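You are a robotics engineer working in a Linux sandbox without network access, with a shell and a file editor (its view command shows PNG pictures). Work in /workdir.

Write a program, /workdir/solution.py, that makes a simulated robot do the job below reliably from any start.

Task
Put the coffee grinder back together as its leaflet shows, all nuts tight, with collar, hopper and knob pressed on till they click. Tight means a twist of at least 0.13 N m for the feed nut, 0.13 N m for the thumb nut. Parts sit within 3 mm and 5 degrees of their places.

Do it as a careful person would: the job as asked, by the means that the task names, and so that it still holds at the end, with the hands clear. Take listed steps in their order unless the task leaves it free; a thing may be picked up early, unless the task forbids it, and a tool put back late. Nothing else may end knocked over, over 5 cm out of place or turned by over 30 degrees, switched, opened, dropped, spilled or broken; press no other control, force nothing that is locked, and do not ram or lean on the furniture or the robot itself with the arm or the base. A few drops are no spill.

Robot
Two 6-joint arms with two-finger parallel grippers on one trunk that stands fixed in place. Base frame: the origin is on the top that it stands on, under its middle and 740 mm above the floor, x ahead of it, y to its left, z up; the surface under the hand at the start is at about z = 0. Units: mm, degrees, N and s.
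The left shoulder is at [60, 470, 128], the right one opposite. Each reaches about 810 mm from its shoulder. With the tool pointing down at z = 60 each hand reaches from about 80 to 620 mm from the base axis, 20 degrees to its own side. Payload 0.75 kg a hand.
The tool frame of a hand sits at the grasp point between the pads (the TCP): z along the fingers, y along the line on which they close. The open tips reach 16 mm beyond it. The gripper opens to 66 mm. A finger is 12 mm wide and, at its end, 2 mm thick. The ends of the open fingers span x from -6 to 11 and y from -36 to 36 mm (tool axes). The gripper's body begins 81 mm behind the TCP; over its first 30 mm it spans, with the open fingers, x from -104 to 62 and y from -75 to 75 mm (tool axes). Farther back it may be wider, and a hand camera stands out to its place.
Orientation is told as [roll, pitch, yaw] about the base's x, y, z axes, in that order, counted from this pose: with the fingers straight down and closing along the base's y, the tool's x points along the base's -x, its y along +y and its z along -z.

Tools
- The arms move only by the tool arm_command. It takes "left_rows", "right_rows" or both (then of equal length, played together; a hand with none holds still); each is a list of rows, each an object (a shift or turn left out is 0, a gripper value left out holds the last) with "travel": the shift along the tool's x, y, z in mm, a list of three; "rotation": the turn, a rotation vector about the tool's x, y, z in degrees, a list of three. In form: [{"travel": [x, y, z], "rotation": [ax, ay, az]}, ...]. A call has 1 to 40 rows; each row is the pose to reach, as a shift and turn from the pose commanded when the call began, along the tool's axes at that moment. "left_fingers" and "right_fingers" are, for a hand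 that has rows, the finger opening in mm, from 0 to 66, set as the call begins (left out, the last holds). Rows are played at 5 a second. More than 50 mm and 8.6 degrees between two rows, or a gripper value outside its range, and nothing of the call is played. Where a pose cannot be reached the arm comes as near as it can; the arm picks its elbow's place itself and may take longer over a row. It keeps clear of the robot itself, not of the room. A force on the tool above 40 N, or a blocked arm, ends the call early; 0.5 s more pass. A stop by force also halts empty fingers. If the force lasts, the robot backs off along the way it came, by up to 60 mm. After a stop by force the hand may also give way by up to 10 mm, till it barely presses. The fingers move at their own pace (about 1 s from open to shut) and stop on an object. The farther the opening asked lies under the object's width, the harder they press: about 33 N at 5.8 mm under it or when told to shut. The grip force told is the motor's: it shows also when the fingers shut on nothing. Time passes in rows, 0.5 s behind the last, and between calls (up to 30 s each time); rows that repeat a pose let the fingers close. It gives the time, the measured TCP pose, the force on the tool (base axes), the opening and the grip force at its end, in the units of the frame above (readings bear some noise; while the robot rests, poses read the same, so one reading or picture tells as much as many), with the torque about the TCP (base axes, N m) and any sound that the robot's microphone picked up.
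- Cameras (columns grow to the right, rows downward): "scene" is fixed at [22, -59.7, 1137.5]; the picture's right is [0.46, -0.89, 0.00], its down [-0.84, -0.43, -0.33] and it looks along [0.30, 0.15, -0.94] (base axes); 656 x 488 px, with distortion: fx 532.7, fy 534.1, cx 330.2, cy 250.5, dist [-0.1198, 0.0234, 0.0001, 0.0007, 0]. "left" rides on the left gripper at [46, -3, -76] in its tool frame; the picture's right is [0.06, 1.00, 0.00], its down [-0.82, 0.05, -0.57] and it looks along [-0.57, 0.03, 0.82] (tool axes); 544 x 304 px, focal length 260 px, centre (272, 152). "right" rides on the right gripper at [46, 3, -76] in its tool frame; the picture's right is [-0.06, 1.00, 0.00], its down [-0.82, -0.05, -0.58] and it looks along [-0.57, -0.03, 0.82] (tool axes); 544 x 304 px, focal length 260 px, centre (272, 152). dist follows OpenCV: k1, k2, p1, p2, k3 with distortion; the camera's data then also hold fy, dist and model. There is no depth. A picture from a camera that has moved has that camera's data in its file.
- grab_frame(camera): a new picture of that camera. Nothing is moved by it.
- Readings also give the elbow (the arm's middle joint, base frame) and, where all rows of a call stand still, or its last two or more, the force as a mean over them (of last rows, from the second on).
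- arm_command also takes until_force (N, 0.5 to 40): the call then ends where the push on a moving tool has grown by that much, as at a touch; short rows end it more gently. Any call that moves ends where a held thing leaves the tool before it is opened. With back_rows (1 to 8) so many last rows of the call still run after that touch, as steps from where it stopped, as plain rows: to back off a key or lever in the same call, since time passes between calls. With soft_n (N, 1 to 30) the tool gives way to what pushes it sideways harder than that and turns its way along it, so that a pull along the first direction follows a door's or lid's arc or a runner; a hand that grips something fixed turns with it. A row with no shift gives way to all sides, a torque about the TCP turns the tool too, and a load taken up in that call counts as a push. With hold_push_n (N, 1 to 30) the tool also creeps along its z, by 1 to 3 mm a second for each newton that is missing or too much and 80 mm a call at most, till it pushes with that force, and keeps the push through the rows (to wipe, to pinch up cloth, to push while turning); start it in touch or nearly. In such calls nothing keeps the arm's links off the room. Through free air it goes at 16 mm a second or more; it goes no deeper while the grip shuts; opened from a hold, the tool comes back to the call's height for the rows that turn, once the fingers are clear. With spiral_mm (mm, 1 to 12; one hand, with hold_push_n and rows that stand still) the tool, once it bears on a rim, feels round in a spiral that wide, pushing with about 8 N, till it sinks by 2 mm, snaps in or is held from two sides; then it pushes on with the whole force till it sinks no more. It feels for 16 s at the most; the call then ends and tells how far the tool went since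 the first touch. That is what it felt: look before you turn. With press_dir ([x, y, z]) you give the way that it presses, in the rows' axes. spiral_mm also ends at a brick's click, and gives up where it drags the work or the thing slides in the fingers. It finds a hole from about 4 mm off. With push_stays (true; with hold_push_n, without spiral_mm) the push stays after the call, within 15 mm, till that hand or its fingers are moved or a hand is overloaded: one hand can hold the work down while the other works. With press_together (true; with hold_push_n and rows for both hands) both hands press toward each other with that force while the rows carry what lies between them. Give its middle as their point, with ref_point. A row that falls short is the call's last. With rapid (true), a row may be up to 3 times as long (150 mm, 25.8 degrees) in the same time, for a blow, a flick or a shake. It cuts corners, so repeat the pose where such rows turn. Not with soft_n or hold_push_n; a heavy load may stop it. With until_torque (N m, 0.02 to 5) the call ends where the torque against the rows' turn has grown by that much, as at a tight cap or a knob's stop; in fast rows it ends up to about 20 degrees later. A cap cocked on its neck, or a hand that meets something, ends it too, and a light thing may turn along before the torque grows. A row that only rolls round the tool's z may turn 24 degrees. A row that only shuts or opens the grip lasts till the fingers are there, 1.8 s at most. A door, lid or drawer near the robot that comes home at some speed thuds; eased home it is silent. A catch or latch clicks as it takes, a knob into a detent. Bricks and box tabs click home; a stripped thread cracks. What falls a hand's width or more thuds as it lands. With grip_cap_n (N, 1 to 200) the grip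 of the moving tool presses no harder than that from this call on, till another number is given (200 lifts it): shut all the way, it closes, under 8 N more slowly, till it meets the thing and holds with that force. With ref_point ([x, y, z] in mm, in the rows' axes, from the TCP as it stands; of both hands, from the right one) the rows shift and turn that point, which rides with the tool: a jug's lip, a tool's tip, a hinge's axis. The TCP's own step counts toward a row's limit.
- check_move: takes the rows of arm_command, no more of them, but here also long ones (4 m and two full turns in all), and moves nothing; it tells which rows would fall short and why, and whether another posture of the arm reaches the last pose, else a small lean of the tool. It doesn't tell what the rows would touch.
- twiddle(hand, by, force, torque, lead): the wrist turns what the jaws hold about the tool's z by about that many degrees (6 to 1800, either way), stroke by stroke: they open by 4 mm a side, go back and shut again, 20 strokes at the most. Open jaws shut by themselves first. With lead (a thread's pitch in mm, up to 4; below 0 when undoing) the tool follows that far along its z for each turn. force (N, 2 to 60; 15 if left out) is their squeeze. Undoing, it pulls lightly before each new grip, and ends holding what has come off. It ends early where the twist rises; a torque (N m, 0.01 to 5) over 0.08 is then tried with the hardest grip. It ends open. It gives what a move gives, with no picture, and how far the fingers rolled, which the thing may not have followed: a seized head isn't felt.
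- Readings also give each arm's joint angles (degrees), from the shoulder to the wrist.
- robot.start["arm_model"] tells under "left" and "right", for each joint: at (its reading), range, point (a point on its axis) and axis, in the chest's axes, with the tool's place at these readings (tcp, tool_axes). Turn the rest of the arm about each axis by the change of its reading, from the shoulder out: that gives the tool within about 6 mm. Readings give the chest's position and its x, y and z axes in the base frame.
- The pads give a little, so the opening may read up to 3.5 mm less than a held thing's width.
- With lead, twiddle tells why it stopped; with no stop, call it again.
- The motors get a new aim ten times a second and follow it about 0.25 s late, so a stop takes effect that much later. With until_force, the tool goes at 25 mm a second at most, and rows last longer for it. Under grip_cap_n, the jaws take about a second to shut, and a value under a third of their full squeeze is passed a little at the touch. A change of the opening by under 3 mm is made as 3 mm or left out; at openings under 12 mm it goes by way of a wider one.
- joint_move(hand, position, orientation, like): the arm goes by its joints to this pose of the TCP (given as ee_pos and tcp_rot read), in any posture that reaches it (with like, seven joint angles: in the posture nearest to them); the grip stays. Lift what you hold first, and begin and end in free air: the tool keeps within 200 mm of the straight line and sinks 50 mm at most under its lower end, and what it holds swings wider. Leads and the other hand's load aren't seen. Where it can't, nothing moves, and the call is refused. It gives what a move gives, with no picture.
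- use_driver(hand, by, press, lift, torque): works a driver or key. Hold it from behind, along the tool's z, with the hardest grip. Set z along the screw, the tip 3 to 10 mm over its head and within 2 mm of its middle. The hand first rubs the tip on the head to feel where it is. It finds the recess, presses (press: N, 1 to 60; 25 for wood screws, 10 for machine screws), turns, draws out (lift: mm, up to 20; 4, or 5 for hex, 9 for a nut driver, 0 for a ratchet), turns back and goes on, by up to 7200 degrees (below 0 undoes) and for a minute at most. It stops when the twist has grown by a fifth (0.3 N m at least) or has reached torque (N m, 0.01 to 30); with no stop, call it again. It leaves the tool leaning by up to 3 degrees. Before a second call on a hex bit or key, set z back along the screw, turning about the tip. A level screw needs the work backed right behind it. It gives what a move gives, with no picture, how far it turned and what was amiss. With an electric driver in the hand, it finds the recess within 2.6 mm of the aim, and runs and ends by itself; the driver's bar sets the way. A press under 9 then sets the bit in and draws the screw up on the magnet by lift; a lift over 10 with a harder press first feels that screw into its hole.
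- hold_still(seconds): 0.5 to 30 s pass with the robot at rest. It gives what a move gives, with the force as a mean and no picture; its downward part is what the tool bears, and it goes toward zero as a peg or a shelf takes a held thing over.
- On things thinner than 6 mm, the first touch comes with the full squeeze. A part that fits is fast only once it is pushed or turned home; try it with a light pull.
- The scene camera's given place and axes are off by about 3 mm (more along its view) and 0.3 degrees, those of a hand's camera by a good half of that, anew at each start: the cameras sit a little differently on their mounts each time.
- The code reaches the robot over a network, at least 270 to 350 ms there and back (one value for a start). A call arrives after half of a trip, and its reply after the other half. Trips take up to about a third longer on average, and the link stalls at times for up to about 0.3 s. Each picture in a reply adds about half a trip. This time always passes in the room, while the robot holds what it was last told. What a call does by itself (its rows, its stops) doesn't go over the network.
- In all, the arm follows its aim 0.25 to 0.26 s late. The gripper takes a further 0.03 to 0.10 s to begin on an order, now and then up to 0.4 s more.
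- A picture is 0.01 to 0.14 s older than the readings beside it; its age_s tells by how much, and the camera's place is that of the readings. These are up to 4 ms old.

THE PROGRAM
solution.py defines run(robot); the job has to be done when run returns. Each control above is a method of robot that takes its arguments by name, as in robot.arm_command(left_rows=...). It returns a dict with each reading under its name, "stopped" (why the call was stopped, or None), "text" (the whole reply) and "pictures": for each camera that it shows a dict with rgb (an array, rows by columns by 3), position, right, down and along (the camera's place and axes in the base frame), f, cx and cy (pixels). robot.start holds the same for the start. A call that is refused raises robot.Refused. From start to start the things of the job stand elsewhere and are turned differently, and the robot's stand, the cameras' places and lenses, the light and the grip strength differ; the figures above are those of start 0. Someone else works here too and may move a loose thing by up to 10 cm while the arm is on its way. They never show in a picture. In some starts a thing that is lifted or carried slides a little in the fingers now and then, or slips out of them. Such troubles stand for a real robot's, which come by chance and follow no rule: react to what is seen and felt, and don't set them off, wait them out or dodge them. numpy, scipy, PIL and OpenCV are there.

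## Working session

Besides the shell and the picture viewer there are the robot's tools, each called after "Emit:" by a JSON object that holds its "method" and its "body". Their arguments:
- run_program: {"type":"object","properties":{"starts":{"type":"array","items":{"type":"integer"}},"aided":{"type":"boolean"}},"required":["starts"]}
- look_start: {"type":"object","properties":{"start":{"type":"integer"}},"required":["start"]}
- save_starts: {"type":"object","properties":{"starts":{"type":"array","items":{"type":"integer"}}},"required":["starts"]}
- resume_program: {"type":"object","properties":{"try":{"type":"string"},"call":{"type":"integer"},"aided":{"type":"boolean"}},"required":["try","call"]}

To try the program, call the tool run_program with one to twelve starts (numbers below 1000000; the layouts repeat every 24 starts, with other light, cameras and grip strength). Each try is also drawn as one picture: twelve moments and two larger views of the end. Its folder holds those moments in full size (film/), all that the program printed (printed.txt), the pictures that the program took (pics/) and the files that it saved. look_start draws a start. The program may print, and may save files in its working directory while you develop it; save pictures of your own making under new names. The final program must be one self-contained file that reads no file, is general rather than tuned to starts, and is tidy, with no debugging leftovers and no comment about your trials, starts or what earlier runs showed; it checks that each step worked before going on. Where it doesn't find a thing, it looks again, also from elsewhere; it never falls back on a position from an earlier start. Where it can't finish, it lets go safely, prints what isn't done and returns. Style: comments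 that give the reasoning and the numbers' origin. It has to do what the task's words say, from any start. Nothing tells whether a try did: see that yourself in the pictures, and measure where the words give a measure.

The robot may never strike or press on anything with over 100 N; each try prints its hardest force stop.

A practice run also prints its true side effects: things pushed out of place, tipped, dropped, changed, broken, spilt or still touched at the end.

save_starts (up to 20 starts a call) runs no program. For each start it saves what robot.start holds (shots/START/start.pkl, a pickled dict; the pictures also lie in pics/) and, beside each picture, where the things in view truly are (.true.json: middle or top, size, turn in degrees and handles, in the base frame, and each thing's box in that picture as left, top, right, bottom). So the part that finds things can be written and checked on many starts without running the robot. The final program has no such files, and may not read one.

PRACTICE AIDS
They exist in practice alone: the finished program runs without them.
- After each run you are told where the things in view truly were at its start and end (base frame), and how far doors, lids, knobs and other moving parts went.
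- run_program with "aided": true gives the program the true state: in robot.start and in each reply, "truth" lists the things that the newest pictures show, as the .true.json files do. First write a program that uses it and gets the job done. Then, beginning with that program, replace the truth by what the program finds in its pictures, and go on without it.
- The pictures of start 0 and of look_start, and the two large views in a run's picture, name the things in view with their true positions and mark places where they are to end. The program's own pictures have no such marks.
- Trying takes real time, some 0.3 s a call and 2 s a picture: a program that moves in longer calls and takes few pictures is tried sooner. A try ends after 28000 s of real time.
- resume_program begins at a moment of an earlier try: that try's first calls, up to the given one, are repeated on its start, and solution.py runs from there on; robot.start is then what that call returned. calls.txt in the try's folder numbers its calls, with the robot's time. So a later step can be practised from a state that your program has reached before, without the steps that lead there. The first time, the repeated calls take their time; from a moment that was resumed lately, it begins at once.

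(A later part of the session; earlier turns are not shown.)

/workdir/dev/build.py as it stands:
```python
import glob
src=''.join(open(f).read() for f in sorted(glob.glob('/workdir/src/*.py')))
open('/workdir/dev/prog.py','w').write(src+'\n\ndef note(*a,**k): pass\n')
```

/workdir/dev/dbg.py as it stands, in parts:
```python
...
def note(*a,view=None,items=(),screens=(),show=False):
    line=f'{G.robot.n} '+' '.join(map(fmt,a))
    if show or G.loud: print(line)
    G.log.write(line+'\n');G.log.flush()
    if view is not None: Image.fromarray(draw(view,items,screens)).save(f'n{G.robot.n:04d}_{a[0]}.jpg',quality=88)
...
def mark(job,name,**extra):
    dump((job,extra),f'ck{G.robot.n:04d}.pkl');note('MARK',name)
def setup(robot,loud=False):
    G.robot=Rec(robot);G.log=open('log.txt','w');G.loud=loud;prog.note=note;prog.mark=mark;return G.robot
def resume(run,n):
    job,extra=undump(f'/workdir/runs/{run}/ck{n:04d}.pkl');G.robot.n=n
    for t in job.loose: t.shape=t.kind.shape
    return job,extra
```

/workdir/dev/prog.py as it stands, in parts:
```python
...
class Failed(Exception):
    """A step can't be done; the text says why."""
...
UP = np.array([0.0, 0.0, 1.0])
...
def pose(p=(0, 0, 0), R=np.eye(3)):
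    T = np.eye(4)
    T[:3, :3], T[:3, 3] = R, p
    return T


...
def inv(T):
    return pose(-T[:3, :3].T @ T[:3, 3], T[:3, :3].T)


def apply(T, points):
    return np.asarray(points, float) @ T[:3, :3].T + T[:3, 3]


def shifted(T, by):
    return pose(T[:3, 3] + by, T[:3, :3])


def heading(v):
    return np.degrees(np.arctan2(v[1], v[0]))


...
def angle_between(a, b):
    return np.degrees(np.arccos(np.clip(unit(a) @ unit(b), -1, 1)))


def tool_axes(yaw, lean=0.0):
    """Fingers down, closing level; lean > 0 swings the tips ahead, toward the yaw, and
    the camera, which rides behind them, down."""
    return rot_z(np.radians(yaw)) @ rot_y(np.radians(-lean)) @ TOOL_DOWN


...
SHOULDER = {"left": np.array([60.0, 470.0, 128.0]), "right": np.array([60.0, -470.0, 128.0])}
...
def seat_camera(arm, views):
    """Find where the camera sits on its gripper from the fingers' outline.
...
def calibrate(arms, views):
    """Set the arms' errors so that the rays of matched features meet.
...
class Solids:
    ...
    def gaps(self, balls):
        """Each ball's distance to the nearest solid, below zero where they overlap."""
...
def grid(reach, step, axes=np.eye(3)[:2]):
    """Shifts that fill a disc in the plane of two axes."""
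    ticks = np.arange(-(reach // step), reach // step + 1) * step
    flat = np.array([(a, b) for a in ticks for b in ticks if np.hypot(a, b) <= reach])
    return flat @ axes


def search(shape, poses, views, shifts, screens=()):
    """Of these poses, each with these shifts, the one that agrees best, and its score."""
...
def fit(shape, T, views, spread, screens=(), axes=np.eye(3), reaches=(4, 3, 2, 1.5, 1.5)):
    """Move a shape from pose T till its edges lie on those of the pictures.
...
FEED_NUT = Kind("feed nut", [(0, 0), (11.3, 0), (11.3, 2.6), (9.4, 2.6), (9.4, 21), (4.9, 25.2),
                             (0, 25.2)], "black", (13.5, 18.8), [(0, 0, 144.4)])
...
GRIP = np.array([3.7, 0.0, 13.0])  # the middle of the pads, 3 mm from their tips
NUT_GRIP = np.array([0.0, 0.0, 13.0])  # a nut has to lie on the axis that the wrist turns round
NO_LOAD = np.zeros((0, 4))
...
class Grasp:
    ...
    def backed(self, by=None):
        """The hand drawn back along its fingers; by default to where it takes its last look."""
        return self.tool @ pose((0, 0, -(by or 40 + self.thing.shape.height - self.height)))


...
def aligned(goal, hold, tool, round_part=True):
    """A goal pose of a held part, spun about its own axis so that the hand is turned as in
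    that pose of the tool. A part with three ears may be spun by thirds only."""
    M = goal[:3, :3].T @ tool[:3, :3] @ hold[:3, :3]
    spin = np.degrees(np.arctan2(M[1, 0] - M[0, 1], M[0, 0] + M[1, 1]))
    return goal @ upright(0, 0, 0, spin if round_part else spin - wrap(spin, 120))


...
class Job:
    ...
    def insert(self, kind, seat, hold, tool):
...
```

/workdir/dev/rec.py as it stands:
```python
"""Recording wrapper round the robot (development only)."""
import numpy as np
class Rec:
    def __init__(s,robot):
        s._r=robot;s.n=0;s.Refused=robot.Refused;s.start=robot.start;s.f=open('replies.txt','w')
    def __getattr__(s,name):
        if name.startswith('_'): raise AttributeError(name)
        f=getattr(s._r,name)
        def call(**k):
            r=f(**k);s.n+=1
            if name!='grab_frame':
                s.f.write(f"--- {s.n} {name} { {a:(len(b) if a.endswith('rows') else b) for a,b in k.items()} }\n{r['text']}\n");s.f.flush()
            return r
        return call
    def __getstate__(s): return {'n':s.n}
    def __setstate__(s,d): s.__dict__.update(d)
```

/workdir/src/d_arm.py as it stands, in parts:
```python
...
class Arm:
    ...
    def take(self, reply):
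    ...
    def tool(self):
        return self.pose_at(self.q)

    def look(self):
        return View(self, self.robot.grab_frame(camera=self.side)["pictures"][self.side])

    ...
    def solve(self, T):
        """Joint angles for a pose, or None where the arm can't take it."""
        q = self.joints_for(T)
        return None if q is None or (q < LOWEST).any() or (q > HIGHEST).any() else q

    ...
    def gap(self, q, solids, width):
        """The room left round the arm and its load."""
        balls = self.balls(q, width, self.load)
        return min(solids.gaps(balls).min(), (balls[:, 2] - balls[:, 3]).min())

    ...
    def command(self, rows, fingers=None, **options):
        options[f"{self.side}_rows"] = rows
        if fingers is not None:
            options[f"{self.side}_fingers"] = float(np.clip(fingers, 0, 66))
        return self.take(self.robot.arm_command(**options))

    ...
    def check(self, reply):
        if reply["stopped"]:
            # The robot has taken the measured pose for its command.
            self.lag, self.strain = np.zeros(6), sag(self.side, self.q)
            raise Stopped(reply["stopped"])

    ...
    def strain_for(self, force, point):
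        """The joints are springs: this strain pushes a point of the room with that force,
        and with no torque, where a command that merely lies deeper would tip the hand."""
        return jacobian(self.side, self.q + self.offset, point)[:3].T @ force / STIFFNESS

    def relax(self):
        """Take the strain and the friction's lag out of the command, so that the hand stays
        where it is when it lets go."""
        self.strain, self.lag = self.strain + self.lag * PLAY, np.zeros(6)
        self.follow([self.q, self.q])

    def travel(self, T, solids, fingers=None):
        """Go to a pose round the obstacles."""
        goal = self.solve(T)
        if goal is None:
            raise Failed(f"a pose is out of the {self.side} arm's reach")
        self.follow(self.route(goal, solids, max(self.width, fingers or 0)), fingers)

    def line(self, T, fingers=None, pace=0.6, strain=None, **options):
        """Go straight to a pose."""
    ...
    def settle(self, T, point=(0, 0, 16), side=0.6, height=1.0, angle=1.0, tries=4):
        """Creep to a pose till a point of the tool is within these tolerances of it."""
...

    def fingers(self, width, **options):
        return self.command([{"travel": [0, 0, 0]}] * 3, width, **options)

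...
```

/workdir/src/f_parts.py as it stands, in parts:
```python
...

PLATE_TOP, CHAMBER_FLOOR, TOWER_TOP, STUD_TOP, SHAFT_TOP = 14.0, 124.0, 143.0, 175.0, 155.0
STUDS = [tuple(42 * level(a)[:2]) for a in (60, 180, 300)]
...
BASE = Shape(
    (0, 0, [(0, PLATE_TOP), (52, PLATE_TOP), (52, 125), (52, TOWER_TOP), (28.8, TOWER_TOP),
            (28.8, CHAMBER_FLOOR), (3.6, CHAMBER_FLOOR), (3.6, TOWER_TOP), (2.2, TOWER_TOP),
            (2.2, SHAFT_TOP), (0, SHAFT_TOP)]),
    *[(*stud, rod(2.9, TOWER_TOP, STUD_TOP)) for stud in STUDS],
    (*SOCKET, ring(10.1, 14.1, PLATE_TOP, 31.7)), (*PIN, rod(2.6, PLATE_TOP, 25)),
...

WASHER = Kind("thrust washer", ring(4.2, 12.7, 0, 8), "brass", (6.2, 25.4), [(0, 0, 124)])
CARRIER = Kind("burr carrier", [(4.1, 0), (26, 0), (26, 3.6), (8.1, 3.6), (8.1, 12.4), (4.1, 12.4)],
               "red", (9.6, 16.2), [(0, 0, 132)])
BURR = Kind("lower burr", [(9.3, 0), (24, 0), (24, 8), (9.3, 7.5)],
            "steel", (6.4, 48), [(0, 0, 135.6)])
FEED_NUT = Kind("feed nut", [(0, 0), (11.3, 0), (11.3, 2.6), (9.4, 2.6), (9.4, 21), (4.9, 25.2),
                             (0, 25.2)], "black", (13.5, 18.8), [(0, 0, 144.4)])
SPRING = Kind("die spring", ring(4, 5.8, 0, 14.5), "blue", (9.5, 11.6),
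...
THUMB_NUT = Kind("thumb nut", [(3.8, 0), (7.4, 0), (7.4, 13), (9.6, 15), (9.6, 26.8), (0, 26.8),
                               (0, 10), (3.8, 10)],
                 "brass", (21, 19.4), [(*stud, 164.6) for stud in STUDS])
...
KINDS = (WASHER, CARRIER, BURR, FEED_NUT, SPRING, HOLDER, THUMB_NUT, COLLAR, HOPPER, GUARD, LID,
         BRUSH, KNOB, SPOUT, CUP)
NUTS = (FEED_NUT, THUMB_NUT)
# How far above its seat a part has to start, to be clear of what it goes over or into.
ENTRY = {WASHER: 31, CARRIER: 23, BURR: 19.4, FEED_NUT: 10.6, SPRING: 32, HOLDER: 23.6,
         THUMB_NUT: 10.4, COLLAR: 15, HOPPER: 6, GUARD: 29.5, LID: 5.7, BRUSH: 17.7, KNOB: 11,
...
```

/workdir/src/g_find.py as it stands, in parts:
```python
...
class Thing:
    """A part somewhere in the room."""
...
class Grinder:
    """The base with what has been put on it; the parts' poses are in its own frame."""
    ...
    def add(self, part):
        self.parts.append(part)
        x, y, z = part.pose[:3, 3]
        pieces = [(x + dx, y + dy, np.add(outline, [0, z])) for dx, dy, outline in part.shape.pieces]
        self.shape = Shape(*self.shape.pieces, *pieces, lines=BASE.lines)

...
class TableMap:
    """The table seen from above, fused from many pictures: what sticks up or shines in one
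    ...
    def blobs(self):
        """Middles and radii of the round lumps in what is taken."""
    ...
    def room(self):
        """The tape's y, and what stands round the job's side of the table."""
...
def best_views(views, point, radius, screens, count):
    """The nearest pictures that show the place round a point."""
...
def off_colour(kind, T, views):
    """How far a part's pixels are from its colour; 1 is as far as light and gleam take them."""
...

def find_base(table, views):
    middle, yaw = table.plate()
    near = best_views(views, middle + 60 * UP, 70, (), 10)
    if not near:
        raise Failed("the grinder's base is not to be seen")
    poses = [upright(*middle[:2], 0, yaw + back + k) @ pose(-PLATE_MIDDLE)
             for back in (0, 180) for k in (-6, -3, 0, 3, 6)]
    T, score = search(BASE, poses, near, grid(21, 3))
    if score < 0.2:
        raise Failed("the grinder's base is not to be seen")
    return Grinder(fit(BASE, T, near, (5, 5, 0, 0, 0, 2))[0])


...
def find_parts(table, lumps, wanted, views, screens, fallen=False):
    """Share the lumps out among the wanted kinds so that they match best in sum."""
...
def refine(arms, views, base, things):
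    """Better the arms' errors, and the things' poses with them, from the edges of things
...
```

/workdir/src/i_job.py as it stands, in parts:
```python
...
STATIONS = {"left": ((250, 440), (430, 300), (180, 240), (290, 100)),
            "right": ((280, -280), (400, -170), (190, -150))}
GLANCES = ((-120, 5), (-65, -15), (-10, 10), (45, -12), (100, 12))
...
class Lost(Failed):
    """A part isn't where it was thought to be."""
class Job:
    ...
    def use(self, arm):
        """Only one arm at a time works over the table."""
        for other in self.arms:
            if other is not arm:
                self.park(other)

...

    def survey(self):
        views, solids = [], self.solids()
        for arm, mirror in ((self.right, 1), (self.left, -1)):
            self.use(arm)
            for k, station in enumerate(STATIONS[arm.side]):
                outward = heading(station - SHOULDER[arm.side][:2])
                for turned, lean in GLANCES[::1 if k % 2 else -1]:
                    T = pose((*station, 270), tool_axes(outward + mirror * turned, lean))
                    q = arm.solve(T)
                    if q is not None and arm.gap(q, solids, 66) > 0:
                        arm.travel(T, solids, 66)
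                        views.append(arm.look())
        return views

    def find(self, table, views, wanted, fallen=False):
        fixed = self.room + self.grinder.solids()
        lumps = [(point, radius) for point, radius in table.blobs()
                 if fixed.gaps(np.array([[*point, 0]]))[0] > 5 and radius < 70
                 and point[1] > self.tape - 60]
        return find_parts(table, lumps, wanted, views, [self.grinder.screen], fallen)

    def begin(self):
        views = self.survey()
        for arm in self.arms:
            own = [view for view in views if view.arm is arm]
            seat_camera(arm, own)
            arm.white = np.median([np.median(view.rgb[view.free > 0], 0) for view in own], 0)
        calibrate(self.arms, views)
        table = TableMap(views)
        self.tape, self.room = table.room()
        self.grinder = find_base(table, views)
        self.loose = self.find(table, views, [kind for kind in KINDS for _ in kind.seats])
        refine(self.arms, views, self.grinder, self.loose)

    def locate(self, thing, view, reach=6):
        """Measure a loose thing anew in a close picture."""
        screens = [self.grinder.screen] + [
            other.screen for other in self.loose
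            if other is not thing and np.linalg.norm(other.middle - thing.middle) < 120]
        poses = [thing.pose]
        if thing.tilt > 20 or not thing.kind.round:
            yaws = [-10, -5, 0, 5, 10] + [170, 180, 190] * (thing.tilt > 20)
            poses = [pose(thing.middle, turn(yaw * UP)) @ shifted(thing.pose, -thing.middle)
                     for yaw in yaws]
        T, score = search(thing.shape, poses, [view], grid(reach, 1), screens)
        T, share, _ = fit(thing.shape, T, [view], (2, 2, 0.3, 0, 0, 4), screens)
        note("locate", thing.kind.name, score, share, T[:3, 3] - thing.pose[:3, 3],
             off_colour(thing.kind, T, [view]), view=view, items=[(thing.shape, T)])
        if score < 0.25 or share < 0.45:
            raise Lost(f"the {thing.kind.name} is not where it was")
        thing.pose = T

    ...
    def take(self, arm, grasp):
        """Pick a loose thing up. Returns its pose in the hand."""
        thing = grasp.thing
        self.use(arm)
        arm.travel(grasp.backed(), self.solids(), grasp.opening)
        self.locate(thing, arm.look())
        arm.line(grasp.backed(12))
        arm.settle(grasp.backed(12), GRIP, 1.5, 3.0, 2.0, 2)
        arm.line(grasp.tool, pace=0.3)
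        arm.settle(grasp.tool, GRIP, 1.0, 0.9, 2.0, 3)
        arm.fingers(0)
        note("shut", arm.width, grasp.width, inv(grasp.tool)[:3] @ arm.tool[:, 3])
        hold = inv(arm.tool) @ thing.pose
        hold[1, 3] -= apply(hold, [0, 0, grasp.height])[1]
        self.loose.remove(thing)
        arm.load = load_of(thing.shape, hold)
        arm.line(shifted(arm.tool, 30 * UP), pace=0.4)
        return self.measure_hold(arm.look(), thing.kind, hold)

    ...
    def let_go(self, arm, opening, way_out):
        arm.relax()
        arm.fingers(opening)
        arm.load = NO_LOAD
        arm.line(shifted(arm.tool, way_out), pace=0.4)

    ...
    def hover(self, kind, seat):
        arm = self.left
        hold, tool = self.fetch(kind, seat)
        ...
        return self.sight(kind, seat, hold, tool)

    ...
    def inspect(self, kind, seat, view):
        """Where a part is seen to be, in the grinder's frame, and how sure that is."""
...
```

View /workdir/runs/022_start0/film.png

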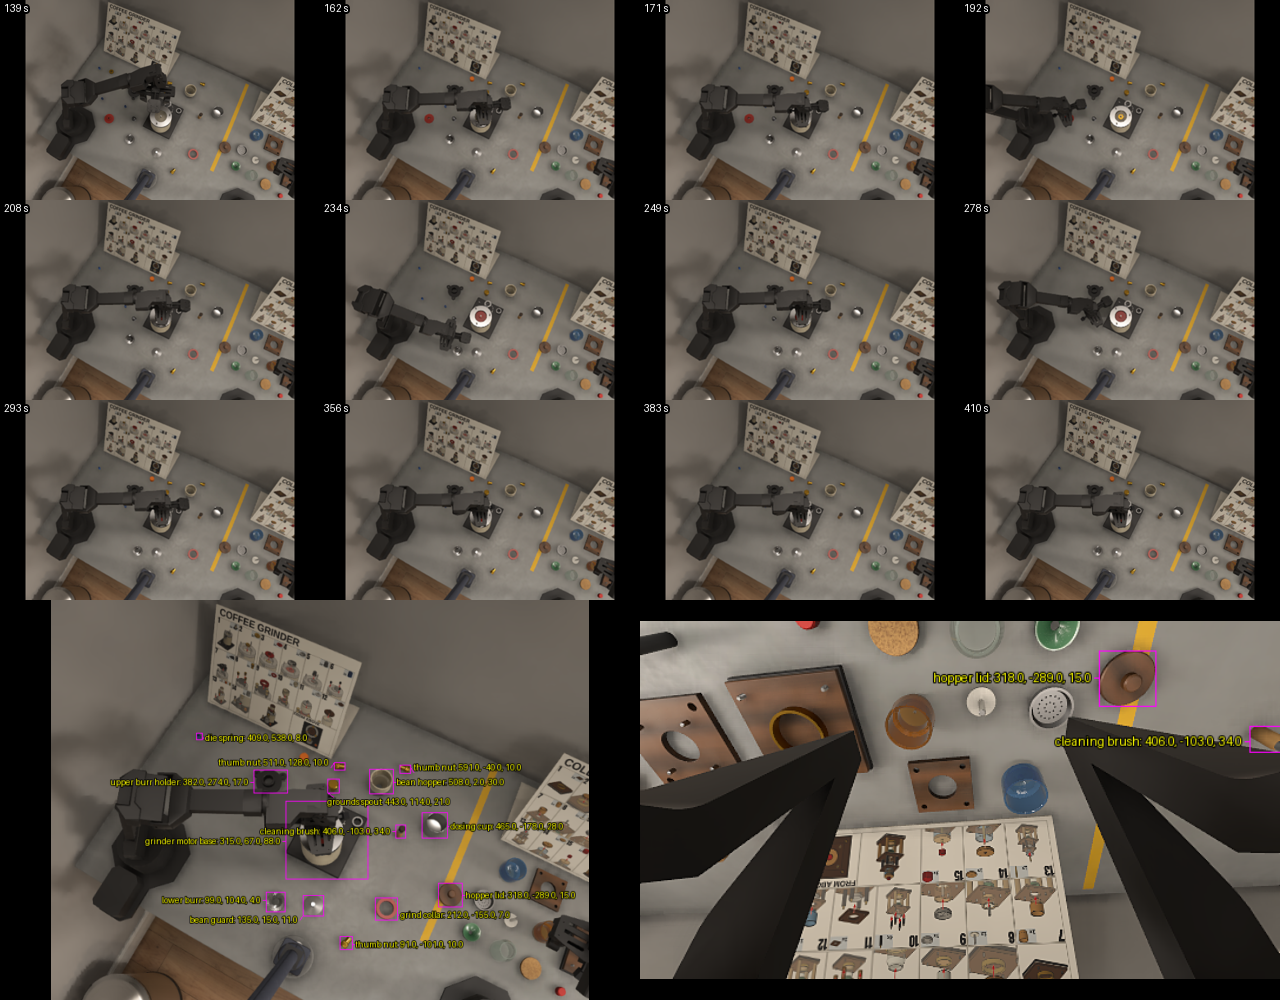

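```bash
cd /workdir; cat > solution.py <<'E'
import sys; sys.path.insert(0,'/workdir/dev')
from dbg import *
def extra(r): return [l for l in r['text'].split('\n') if not l.startswith(('left_','right_','chest','t:','left joints','right joints'))]
def run(robot):
    robot=setup(robot,True);job,x=resume('021_start0',157);arm=job.left;tool=x['tool']
    def w(s): note(s,(arm.tool-tool)[:3,3],angle_between(arm.tool[:3,2],-UP),np.degrees(arm.q[5]),'tq',arm.reply['left_torque'][2],arm.width,arm.reply['left_gripper_force'],extra(arm.reply) or '')
    def roll(to,rate=16,**k):
        by=to-np.degrees(arm.q[5]);n=int(abs(by)/rate)+1
        arm.command([{'rotation':[0,0,by*(i+1)/n]} for i in range(n)],**k)
    def nut():
        v=arm.look();T,sh,e=fit(FEED_NUT.shape,search(FEED_NUT.shape,[job.grinder.pose@shifted(FEED_NUT.seats[0],z*UP) for z in range(-2,10)],[v],grid(1,.5))[0],[v],(.5,.5,2,0,0,0));note('nut',(inv(job.grinder.pose)@T)[:3,3],sh,view=v,items=[(FEED_NUT.shape,T)])
    arm.line(arm.tool,strain=arm.strain_for(-3*UP,arm.tool[:3,3]));w('light')
    for k in range(6):
        roll(160,until_torque=.15);w('turn')
        if arm.reply['stopped']: break
        arm.relax() if k==0 else 0
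        arm.fingers(27);roll(-160,22);w('back')
        nut()
        arm.fingers(0,grip_cap_n=15);w('shut')
    nut()
E
```

```text
(no output)
```

Emit:
{"method": "resume_program", "body": {"try": "021_start0", "call": 157}}

```text
start 0: the program ran to its end; ended at 377 s after 33 calls; force stops 0; side effects: gr feed is still touched; picture: runs/023_start0/film.png
truly, at the start (base frame, mm): grinder motor base middle [315.0, 67.0, 88.0], turned 91.0 degrees; thrust washer middle [423.0, 463.0, 4.0], turned 69.0 degrees; burr carrier middle [177.0, 326.0, 6.0], turned 45.0 degrees; lower burr middle [132.0, 170.0, 4.0], turned 175.0 degrees; die spring middle [276.0, 280.0, 8.0], turned 89.0 degrees; die spring middle [409.0, 538.0, 8.0], turned -146.0 degrees; die spring middle [256.0, 418.0, 8.0], turned -59.0 degrees; upper burr holder middle [382.0, 274.0, 17.0], turned -129.0 degrees; bean guard middle [135.0, 15.0, 11.0], turned 105.0 degrees; hopper lid middle [318.0, -289.0, 15.0], turned -136.0 degrees; grounds spout middle [443.0, 114.0, 21.0], turned -70.0 degrees; cleaning brush middle [406.0, -103.0, 34.0], turned -165.0 degrees; dosing cup middle [465.0, -178.0, 28.0], turned 102.0 degrees; feed nut middle [237.0, 204.0, 13.0], turned -142.0 degrees; thumb nut middle [591.0, -40.0, 10.0], turned 97.0 degrees; thumb nut middle [511.0, 128.0, 10.0], turned -69.0 degrees
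truly, at the end (base frame, mm): grinder motor base middle [315.0, 67.0, 88.0], turned 91.0 degrees; burr carrier middle [281.0, 66.0, 139.0], turned 25.0 degrees; lower burr middle [99.0, 104.0, 4.0], turned 176.0 degrees; die spring middle [276.0, 280.0, 8.0], turned 89.0 degrees; die spring middle [409.0, 538.0, 8.0], turned -146.0 degrees; die spring middle [256.0, 418.0, 8.0], turned -59.0 degrees; upper burr holder middle [382.0, 274.0, 17.0], turned -129.0 degrees; bean guard middle [135.0, 15.0, 11.0], turned 105.0 degrees; hopper lid middle [318.0, -289.0, 15.0], turned -136.0 degrees; grounds spout middle [443.0, 114.0, 21.0], turned -70.0 degrees; cleaning brush middle [406.0, -103.0, 34.0], turned -165.0 degrees; dosing cup middle [465.0, -178.0, 28.0], turned 102.0 degrees; feed nut middle [281.0, 66.0, 159.0], turned -115.0 degrees; thumb nut middle [591.0, -40.0, 10.0], turned 97.0 degrees; thumb nut middle [511.0, 128.0, 10.0], turned -69.0 degrees; thumb nut middle [91.0, -101.0, 10.0], turned -16.0 degrees
158 light [-0.2 -0.2 7.6] 0.59 -0.99 tq 0.00 17.40 32.70 
159 turn [-0.8 0.6 7.5] 0.33 159.34 tq 0.03 17.40 33.10 
162 back [-1.1 -1.2 9.0] 0.67 -159.17 tq -0.01 27.40 0.00 
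163 nut [0.1 0.0 151.7] 0.56
164 shut [0.0 -1.0 9.3] 0.74 -159.90 tq -0.03 17.80 12.90 
165 turn [0.3 -0.3 9.1] 0.66 159.45 tq 0.01 17.60 12.80 
167 back [-0.6 -0.2 9.9] 0.66 -159.16 tq -0.01 27.60 0.00 
168 nut [0.2 -0.5 150.8] 0.59
169 shut [-0.4 -0.2 10.2] 0.68 -159.65 tq -0.07 18.00 12.80 
170 turn [-0.1 0.1 9.7] 0.64 159.48 tq 0.04 18.00 12.40 
172 back [-0.7 -0.8 10.7] 0.85 -159.08 tq -0.02 27.00 0.10 
173 nut [0.0 -0.3 150.0] 0.63
174 shut [-0.2 -0.6 10.7] 0.87 -159.83 tq 0.00 17.80 12.20 
175 turn [0.2 -0.2 10.4] 0.94 159.35 tq 0.02 17.60 15.80 
177 back [-1.4 -0.3 11.9] 0.85 -159.23 tq 0.00 27.60 0.00 
178 nut [0.2 0.0 148.5] 0.59
179 shut [-0.2 -0.6 12.2] 1.00 -159.85 tq 0.04 17.60 16.10 
180 turn [0.2 -0.1 11.5] 1.07 159.44 tq 0.03 17.60 16.20 
182 back [-0.8 -1.1 12.2] 1.11 -159.06 tq -0.04 27.60 0.00 
183 nut [0.0 -0.5 148.8] 0.59
184 shut [-0.2 -0.6 12.2] 1.13 -159.78 tq -0.03 17.60 16.30 
185 turn [0.3 -0.4 12.0] 1.17 159.42 tq 0.04 17.60 15.70 
187 back [-0.9 -0.9 13.4] 1.14 -159.25 tq 0.00 27.60 0.00 
188 nut [0.1 0.2 146.5] 0.61
189 shut [-0.0 -0.4 13.2] 1.08 -159.50 tq -0.01 17.80 13.00 
190 nut [-0.2 0.4 145.9] 0.53
```

```bash
cd /workdir; cat > solution.py <<'E'
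import sys; sys.path.insert(0,'/workdir/dev')
from dbg import *
def extra(r): return [l for l in r['text'].split('\n') if not l.startswith(('left_','right_','chest','t:','left joints','right joints'))]
def run(robot):
    robot=setup(robot,True);job,x=resume('021_start0',157);arm=job.left;tool=x['tool'];arm.take(robot.start);robot.n=189;arm.strain[:]=0;arm.lag[:]=0
    def w(s): note(s,(arm.tool-tool)[:3,3],np.degrees(arm.q[5]),'tq',arm.reply['left_torque'][2],arm.width,arm.reply['left_gripper_force'],extra(arm.reply) or '')
    def roll(to,rate=16,still=0,**k):
        by=to-np.degrees(arm.q[5]);n=int(abs(by)/rate)+1
        arm.command([{'rotation':[0,0,by*min(i+1,n)/n]} for i in range(n+still)],**k)
    def down():
        T=aligned(tool,np.eye(4),arm.tool);arm.line(shifted(T,1*UP));arm.settle(shifted(T,1*UP),NUT_GRIP)
    arm.fingers(27);down();arm.fingers(0,grip_cap_n=15);w('shut')
    for k in range(3):
        roll(160,until_torque=.12);w('turn')
        if arm.reply['stopped']: break
        arm.fingers(27);roll(-160,22);down();arm.fingers(0,grip_cap_n=15);w('shut')
    arm.fingers(27);roll(-60,22);down();arm.fingers(0,grip_cap_n=15);w('shut')
    for k in range(3): roll(np.degrees(arm.q[5])+10,2,4);w('slow15')
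    arm.fingers(0,grip_cap_n=200);w('hard')
    for k in range(5):
        roll(np.degrees(arm.q[5])+3,1,4);w('slow33')
    roll(np.degrees(arm.q[5])+20,2,4);w('slow33')
E
```

```text
(no output)
```

Emit:
{"method": "resume_program", "body": {"try": "023_start0", "call": 189}}

```text
start 0: the program ran to its end; ended at 441 s after 32 calls; force stops 0; side effects: gr feed is still touched; picture: runs/024_start0/film.png
truly, at the start (base frame, mm): grinder motor base middle [315.0, 67.0, 88.0], turned 91.0 degrees; thrust washer middle [423.0, 463.0, 4.0], turned 69.0 degrees; burr carrier middle [177.0, 326.0, 6.0], turned 45.0 degrees; lower burr middle [132.0, 170.0, 4.0], turned 175.0 degrees; die spring middle [276.0, 280.0, 8.0], turned 89.0 degrees; die spring middle [409.0, 538.0, 8.0], turned -146.0 degrees; die spring middle [256.0, 418.0, 8.0], turned -59.0 degrees; upper burr holder middle [382.0, 274.0, 17.0], turned -129.0 degrees; bean guard middle [135.0, 15.0, 11.0], turned 105.0 degrees; hopper lid middle [318.0, -289.0, 15.0], turned -136.0 degrees; grounds spout middle [443.0, 114.0, 21.0], turned -70.0 degrees; cleaning brush middle [406.0, -103.0, 34.0], turned -165.0 degrees; dosing cup middle [465.0, -178.0, 28.0], turned 102.0 degrees; feed nut middle [237.0, 204.0, 13.0], turned -142.0 degrees; thumb nut middle [591.0, -40.0, 10.0], turned 97.0 degrees; thumb nut middle [511.0, 128.0, 10.0], turned -69.0 degrees
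truly, at the end (base frame, mm): grinder motor base middle [315.0, 67.0, 88.0], turned 91.0 degrees; burr carrier middle [281.0, 66.0, 139.0], turned 22.0 degrees; lower burr middle [99.0, 104.0, 4.0], turned 176.0 degrees; die spring middle [409.0, 538.0, 8.0], turned -146.0 degrees; upper burr holder middle [382.0, 274.0, 17.0], turned -129.0 degrees; bean guard middle [135.0, 15.0, 11.0], turned 105.0 degrees; hopper lid middle [318.0, -289.0, 15.0], turned -136.0 degrees; grounds spout middle [443.0, 114.0, 21.0], turned -70.0 degrees; cleaning brush middle [406.0, -103.0, 34.0], turned -165.0 degrees; dosing cup middle [465.0, -178.0, 28.0], turned 102.0 degrees; feed nut middle [281.0, 66.0, 158.0], turned -180.0 degrees; thumb nut middle [591.0, -40.0, 10.0], turned 97.0 degrees; thumb nut middle [511.0, 128.0, 10.0], turned -69.0 degrees; thumb nut middle [91.0, -101.0, 10.0], turned -16.0 degrees; grind collar middle [212.0, -155.0, 7.0], turned 90.0 degrees; bean hopper middle [508.0, 2.0, 30.0], turned -173.0 degrees
193 shut [-0.4 0.6 0.0] -159.46 tq -0.03 18.60 15.80 
194 turn [-0.1 -0.0 -0.6] 159.10 tq 0.09 18.00 14.30 
202 shut [-0.3 0.2 0.6] -158.79 tq -0.02 18.00 16.40 
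203 turn [-3.0 1.8 0.5] -28.01 tq -0.13 18.20 15.00 ['stopped in row 10 (left hand): the torque grew by the amount asked; the commanded pose is now the measured one']
211 shut [-0.9 0.5 1.7] -59.37 tq -0.02 18.40 12.40 
212 slow15 [-1.0 0.3 2.1] -50.07 tq 0.09 17.80 15.20 
213 slow15 [-1.0 0.4 2.3] -40.06 tq 0.05 18.00 16.30 
214 slow15 [-1.5 1.0 2.6] -29.97 tq 0.11 18.20 16.10 
215 hard [-1.5 1.0 2.6] -29.89 tq 0.10 17.80 33.10 
216 slow33 [-1.5 1.2 2.7] -27.34 tq 0.15 17.80 32.40 
217 slow33 [-1.7 1.4 2.8] -24.78 tq 0.18 17.80 32.90 
218 slow33 [-2.0 1.9 2.7] -21.49 tq 0.20 17.80 33.20 
219 slow33 [-2.3 2.4 2.8] -18.06 tq 0.12 17.80 33.10 
220 slow33 [-2.3 2.4 2.9] -15.47 tq 0.17 17.60 32.90 
221 slow33 [-2.3 4.9 3.1] 4.61 tq 0.19 16.60 32.70
```

```bash
cd /workdir; cat > solution.py <<'E'
import sys; sys.path.insert(0,'/workdir/dev')
from dbg import *
def extra(r): return [l for l in r['text'].split('\n') if not l.startswith(('left_','right_','chest','t:','left joints','right joints'))]
def run(robot):
    robot=setup(robot,True);job,x=resume('021_start0',157);arm=job.left;arm.take(robot.start);robot.n=221;arm.strain[:]=0;arm.lag[:]=0
    c=apply(job.grinder.pose,[0,0,145.4]);out=heading(c-SHOULDER['left'])
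    for gx,h in ((3.7,13.5),(3.7,7),(1,7)):
        arm.fingers(28);R=tool_axes(out+30);T=pose(c+h*UP-R@[gx,0,13],R);arm.line(T);arm.settle(T,GRIP);arm.fingers(0);print(gx,h,arm.width,apply(inv(arm.tool),c+h*UP))
        o=[]
        for k in range(8):
            r=arm.command([{'rotation':[0,0,a]} for a in (2,4,6,6,6,6,6)],ref_point=[gx,0,13]);o.append(f"{r['left_torque'][2]:.2f}")
            tr=[t['yaw'] for t in r.get('truth') or [] if t['name']=='feed nut']
            if extra(r): print(extra(r))
        print('  ',*o,arm.width,apply(inv(arm.tool),c+h*UP),[t['yaw'] for t in robot.grab_frame(camera='left').get('truth') or [] if t['name'] in('feed nut','grinder motor base')])
E
```

```text
(no output)
```

Emit:
{"method": "resume_program", "body": {"try": "024_start0", "call": 221, "aided": true}}

```text
start 0: the program ran to its end; ended at 531 s after 47 calls; force stops 0; side effects: gr feed is still touched; picture: runs/025_start0/film.png
truly, at the start (base frame, mm): grinder motor base middle [315.0, 67.0, 88.0], turned 91.0 degrees; thrust washer middle [423.0, 463.0, 4.0], turned 69.0 degrees; burr carrier middle [177.0, 326.0, 6.0], turned 45.0 degrees; lower burr middle [132.0, 170.0, 4.0], turned 175.0 degrees; die spring middle [276.0, 280.0, 8.0], turned 89.0 degrees; die spring middle [409.0, 538.0, 8.0], turned -146.0 degrees; die spring middle [256.0, 418.0, 8.0], turned -59.0 degrees; upper burr holder middle [382.0, 274.0, 17.0], turned -129.0 degrees; bean guard middle [135.0, 15.0, 11.0], turned 105.0 degrees; hopper lid middle [318.0, -289.0, 15.0], turned -136.0 degrees; grounds spout middle [443.0, 114.0, 21.0], turned -70.0 degrees; cleaning brush middle [406.0, -103.0, 34.0], turned -165.0 degrees; dosing cup middle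 [465.0, -178.0, 28.0], turned 102.0 degrees; feed nut middle [237.0, 204.0, 13.0], turned -142.0 degrees; thumb nut middle [591.0, -40.0, 10.0], turned 97.0 degrees; thumb nut middle [511.0, 128.0, 10.0], turned -69.0 degrees
truly, at the end (base frame, mm): grinder motor base middle [315.0, 67.0, 88.0], turned 91.0 degrees; burr carrier middle [281.0, 66.0, 139.0], turned 19.0 degrees; lower burr middle [99.0, 104.0, 4.0], turned 176.0 degrees; die spring middle [409.0, 538.0, 8.0], turned -146.0 degrees; upper burr holder middle [382.0, 274.0, 17.0], turned -129.0 degrees; bean guard middle [135.0, 15.0, 11.0], turned 105.0 degrees; hopper lid middle [318.0, -289.0, 15.0], turned -136.0 degrees; grounds spout middle [443.0, 114.0, 21.0], turned -70.0 degrees; cleaning brush middle [406.0, -103.0, 34.0], turned -165.0 degrees; dosing cup middle [465.0, -178.0, 28.0], turned 102.0 degrees; feed nut middle [281.0, 66.0, 158.0], turned 173.0 degrees; thumb nut middle [591.0, -40.0, 10.0], turned 97.0 degrees; thumb nut middle [511.0, 128.0, 10.0], turned -69.0 degrees; thumb nut middle [91.0, -101.0, 10.0], turned -16.0 degrees; grind collar middle [212.0, -155.0, 7.0], turned 90.0 degrees; bean hopper middle [508.0, 2.0, 30.0], turned -173.0 degrees
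3.7 13.5 17.8 [ 4.2  0.3 12.8]
   0.26 0.17 0.16 0.14 0.12 0.09 0.19 0.25 17.8 [ 4.6  0.5 12.9] [91.0, 178.0]
3.7 7 18.4 [ 3.4  0.6 13.9]
   0.23 0.22 0.18 0.10 0.04 0.04 0.22 0.30 18.0 [ 4.9  0.6 15.8] [91.0, 175.0]
1 7 18.0 [ 1.4  0.5 15.4]
   0.24 0.24 0.20 0.09 0.05 0.01 0.13 0.26 17.6 [ 3.   0.6 17.8] [91.0, 173.0]
```

```bash
cd /workdir; python - <<'E'
s=open('src/f_parts.py').read()
s=s.replace("14.0, 124.0, 143.0, 175.0, 155.0","14.0, 125.0, 143.0, 175.0, 155.0")
s=s.replace("[(0, 0, 124)]","[(0, 0, CHAMBER_FLOOR)]").replace("[(0, 0, 132)]","[(0, 0, 133)]").replace("[(0, 0, 135.6)]","[(0, 0, 136.6)]").replace("[(0, 0, 144.4)]","[(0, 0, 145.4)]")
s=s.replace("WASHER: 31, CARRIER: 23, BURR: 19.4, FEED_NUT: 10.6","WASHER: 30, CARRIER: 22, BURR: 18.4, FEED_NUT: 9.6")
open('src/f_parts.py','w').write(s)

s=open('src/d_arm.py').read()
s=s.replace('''    def fingers(self, width, **options):''','''    def roll(self, to, step, point=(0, 0, 0), **options):
        """Turn the last joint to an angle, so many degrees a row. Tells if that ended early."""
        by = to - np.degrees(self.q[5])
        rows = [{"rotation": [0, 0, angle]} for angle in np.linspace(0, by, int(abs(by) / step) + 2)[1:]]
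        if np.any(point):
            options["ref_point"] = list(map(float, point))
        try:
            self.check(self.command(rows, **options))
        except Stopped as stop:
            if "torque" not in str(stop):
                raise
            return True
        return False

    def fingers(self, width, **options):''')
open('src/d_arm.py','w').write(s)

s=open('src/i_job.py').read()
a=s.index('    def survey(self):');b=s.index('    def locate(self')
s=s[:a]+'''    def survey(self):
        views, solids = [], self.solids()
        for arm, mirror in ((self.right, 1), (self.left, -1)):
            self.use(arm)
            for k, station in enumerate(STATIONS[arm.side]):
                outward = heading(station - SHOULDER[arm.side][:2])
                for turned, lean in GLANCES[::1 if k % 2 else -1]:
                    for height in (270, 310):
                        T = pose((*station, height), tool_axes(outward + mirror * turned, lean))
                        q = arm.solve(T)
                        if q is not None and arm.gap(q, solids, 66) > 15:
                            arm.travel(T, solids, 66)
                            views.append(arm.look())
                            break
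        return views

    def missing(self):
        """The kinds of the parts that are neither in the grinder nor known on the table."""
        wanted = [kind for kind in KINDS for _ in kind.seats]
        for thing in self.grinder.parts + self.loose:
            wanted.remove(thing.kind)
        return wanted

    def find(self, table, views, fallen):
        """Look for the missing parts among the lumps that nothing known accounts for."""
        known = self.solids()
        lumps = [(point, radius) for point, radius in table.blobs()
                 if known.gaps(np.array([[*point, 0]]))[0] > 5 and radius < 70
                 and point[1] > self.tape - 60]
        self.loose += find_parts(table, lumps, self.missing(), views, [self.grinder.screen], fallen)

    def begin(self):
        views = self.survey()
        for arm in self.arms:
            own = [view for view in views if view.arm is arm]
            seat_camera(arm, own)
            arm.white = np.median([np.median(view.rgb[view.free > 0], 0) for view in own], 0)
        calibrate(self.arms, views)
        table = TableMap(views)
        self.tape, self.room = table.room()
        self.grinder = Grinder(find_base(table, views, BASE))
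        self.find(table, views, False)
        refine(self.arms, views, self.grinder, self.loose)

    def look_again(self):
        """Survey the table anew, for what has been moved or has fallen."""
        views = self.survey()
        table, screens = TableMap(views), [self.grinder.screen]
        self.grinder.pose = find_base(table, views, self.grinder.shape)
        for thing in list(self.loose):
            near = best_views(views, thing.middle, thing.shape.radius, screens, 6)
            score = near and search(thing.shape, [thing.pose], near, grid(3, 1), screens)[1]
            if near and (score < 0.3 or off_colour(thing.kind, thing.pose, near) > 2.5):
                note("gone", thing.kind.name, score)
                self.loose.remove(thing)
        count = len(self.loose)
        self.find(table, views, True)
        for thing in self.loose[count:]:
            note("found", thing.kind.name, thing.middle, thing.tilt)

'''+s[b:]
s=s.replace('''        hold = inv(arm.tool) @ thing.pose
        hold[1, 3]''','''        if not -4 < arm.width - grasp.width < 2.5:
            self.let_go(arm, grasp.opening, grasp.backed()[:3, 3] - arm.tool[:3, 3])
            raise Lost(f"the fingers did not close on the {thing.kind.name}")
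        hold = inv(arm.tool) @ thing.pose
        hold[1, 3]''')
s+='''
    def screw(self, kind, seat, height):
        """Run down the nut that the hand holds on its thread, that high over its seat, and
        tighten it."""
        arm, nut = self.left, (self.grinder.pose @ seat)[:3, 3]

        def grip_anew(at, point):
            arm.relax()
            arm.fingers(kind.grip_width + 9)
            arm.load = NO_LOAD
            arm.roll(at, 22)
            R = tool_axes(heading(-arm.tool[:3, 0]))
            T = pose(nut + (max(height, 0) + kind.grip_height) * UP - R @ point, R)
            arm.settle(T, point, 0.8, 1.5, 1.5)
            arm.fingers(0)
            note("grip", inv(T)[:3] @ arm.tool[:, 3], arm.width)

        arm.line(arm.tool, strain=arm.strain_for(-3 * UP, nut))
        for _ in range(16):
            before = np.degrees(arm.q[5])
            seated = arm.roll(160, 16, until_torque=0.14)
            height -= PITCH * (np.degrees(arm.q[5]) - before) / 360
            note("stroke", np.degrees(arm.q[5]) - before, height, seated, arm.reply["left_torque"][2])
            if seated:
                # Off their middle the pads squeeze the nut out before the twist is reached.
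                grip_anew(-50, GRIP)
                if arm.roll(50, 3, GRIP, until_torque=0.18):
                    return
            grip_anew(-160, NUT_GRIP)
        raise Failed(f"the {kind.name} does not get tight")

    def put_in(self, kind, seat):
        arm = self.left
        hold, tool = self.hover(kind, seat)
        mark(self, "hover", hold=hold, tool=tool)
        left = self.insert(kind, seat, hold, tool)
        mark(self, "touch", hold=hold, tool=tool, left=left)
        if kind in NUTS:
            self.screw(kind, seat, left)
        self.let_go(arm, min(66, kind.grip_width + 4), 45 * UP)
        arm.fingers(66)
        self.inspect(kind, seat, arm.look())
        self.grinder.add(Thing(kind, seat))
        mark(self, "seated")
'''
open('src/i_job.py','w').write(s)
s=open('src/f_parts.py').read()
s+='PITCH = 1.1  # of the threads, from how fast a nut sinks\n'
open('src/f_parts.py','w').write(s)
s=open('src/g_find.py').read()
s=s.replace("def find_base(table, views):","def find_base(table, views, shape):").replace("search(BASE, poses, near","search(shape, poses, near").replace("return Grinder(fit(BASE, T, near, (5, 5, 0, 0, 0, 2))[0])","return fit(shape, T, near, (5, 5, 0, 0, 0, 2))[0]")
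open('src/g_find.py','w').write(s)
E
python dev/build.py
cat >> dev/dbg.py <<'E'
def steps(job,upto=None):
    todo=[(k,s) for k in KINDS for s in k.seats][len(job.grinder.parts):]
    for kind,seat in todo:
        if kind is upto: return
        for k in range(3):
            try: job.put_in(kind,seat);break
            except Lost as e: note('LOST',e,show=True);job.look_again();mark(job,'again')
E
cat > solution.py <<'E'
import sys; sys.path.insert(0,'/workdir/dev')
from dbg import *
def run(robot):
    robot=setup(robot);job,x=resume('021_start0',115);arm=job.left
    job.grinder=Grinder(job.grinder.pose)
    for k in (WASHER,CARRIER): job.grinder.add(Thing(k,k.seats[0]))
    steps(job,THUMB_NUT)
E
cat > dev/lg.sh <<'E'
#!/bin/bash
# lg.sh RUN [grep pattern]
grep -E "${2:-.}" /workdir/runs/$1*/log.txt
E
chmod +x dev/lg.sh
```

```text
(no output)
```

Emit:
{"method": "resume_program", "body": {"try": "021_start0", "call": 115}}

```text
start 0: the program crashed; ended at 395 s after 82 calls; force stops 0; side effects: none; picture: runs/026_start0/film.png
truly, at the start (base frame, mm): grinder motor base middle [315.0, 67.0, 88.0], turned 91.0 degrees; thrust washer middle [423.0, 463.0, 4.0], turned 69.0 degrees; burr carrier middle [177.0, 326.0, 6.0], turned 45.0 degrees; lower burr middle [132.0, 170.0, 4.0], turned 175.0 degrees; die spring middle [276.0, 280.0, 8.0], turned 89.0 degrees; die spring middle [409.0, 538.0, 8.0], turned -146.0 degrees; die spring middle [256.0, 418.0, 8.0], turned -59.0 degrees; upper burr holder middle [382.0, 274.0, 17.0], turned -129.0 degrees; bean guard middle [135.0, 15.0, 11.0], turned 105.0 degrees; hopper lid middle [318.0, -289.0, 15.0], turned -136.0 degrees; grounds spout middle [443.0, 114.0, 21.0], turned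 -70.0 degrees; cleaning brush middle [406.0, -103.0, 34.0], turned -165.0 degrees; dosing cup middle [465.0, -178.0, 28.0], turned 102.0 degrees; feed nut middle [237.0, 204.0, 13.0], turned -142.0 degrees; thumb nut middle [591.0, -40.0, 10.0], turned 97.0 degrees; thumb nut middle [511.0, 128.0, 10.0], turned -69.0 degrees
truly, at the end (base frame, mm): grinder motor base middle [315.0, 67.0, 88.0], turned 91.0 degrees; burr carrier middle [281.0, 66.0, 139.0], turned 25.0 degrees; lower burr middle [99.0, 104.0, 4.0], turned 176.0 degrees; die spring middle [276.0, 280.0, 8.0], turned 89.0 degrees; die spring middle [409.0, 538.0, 8.0], turned -146.0 degrees; die spring middle [256.0, 418.0, 8.0], turned -59.0 degrees; upper burr holder middle [382.0, 274.0, 17.0], turned -129.0 degrees; bean guard middle [135.0, 15.0, 11.0], turned 105.0 degrees; hopper lid middle [318.0, -289.0, 15.0], turned -136.0 degrees; cleaning brush middle [406.0, -103.0, 34.0], turned -165.0 degrees; dosing cup middle [465.0, -178.0, 28.0], turned 102.0 degrees; feed nut middle [237.0, 204.0, 13.0], turned -142.0 degrees; thumb nut middle [591.0, -40.0, 10.0], turned 97.0 degrees; thumb nut middle [511.0, 128.0, 10.0], turned -69.0 degrees; thumb nut middle [91.0, -101.0, 10.0], turned -16.0 degrees; grind collar middle [212.0, -155.0, 7.0], turned 90.0 degrees
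125 LOST the fingers did not close on the lower burr
Traceback (most recent call last):
  File "solution.py", line 7, in run
    steps(job,THUMB_NUT)
    ~~~~~^^^^^^^^^^^^^^^
  File "/workdir/dev/dbg.py", line 47, in steps
    try: job.put_in(kind,seat);break
         ~~~~~~~~~~^^^^^^^^^^^
  File "/workdir/dev/prog.py", line 1751, in put_in
    hold, tool = self.hover(kind, seat)
                 ~~~~~~~~~~^^^^^^^^^^^^
  File "/workdir/dev/prog.py", line 1693, in hover
    hold, tool = self.fetch(kind, seat)
                 ~~~~~~~~~~^^^^^^^^^^^^
  File "/workdir/dev/prog.py", line 1680, in fetch
    self.stage(min(things, key=lambda t: (t.tilt > 20, np.linalg.norm(t.middle - SHOULDER["left"]))))
    ~~~~~~~~~~^^^^^^^^^^^^^^^^^^^^^^^^^^^^^^^^^^^^^^^^^^^^^^^^^^^^^^^^^^^^^^^^^^^^^^^^^^^^^^^^^^^^^^^
  File "/workdir/dev/prog.py", line 1643, in stage
    raise Failed(f"no hand can bring the {thing.kind.name} nearer")
prog.Failed: no hand can bring the lower burr nearer
```

```bash
cd /workdir; cat runs/026_start0/log.txt | cut -c1-130 | grep -v MARK
```

```text
115 fetch lower burr 10.42 285 0 9.96 10.00
117 locate lower burr 0.53 0.76 [-0.0 0.8 0.1] 0.45
122 shut 0.00 48 [0.3 -0.1 0.1]
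125 LOST the fingers did not close on the lower burr
197 gone lower burr -0.00
197 found lower burr [96.0 105.0 4.0] 180.00
```

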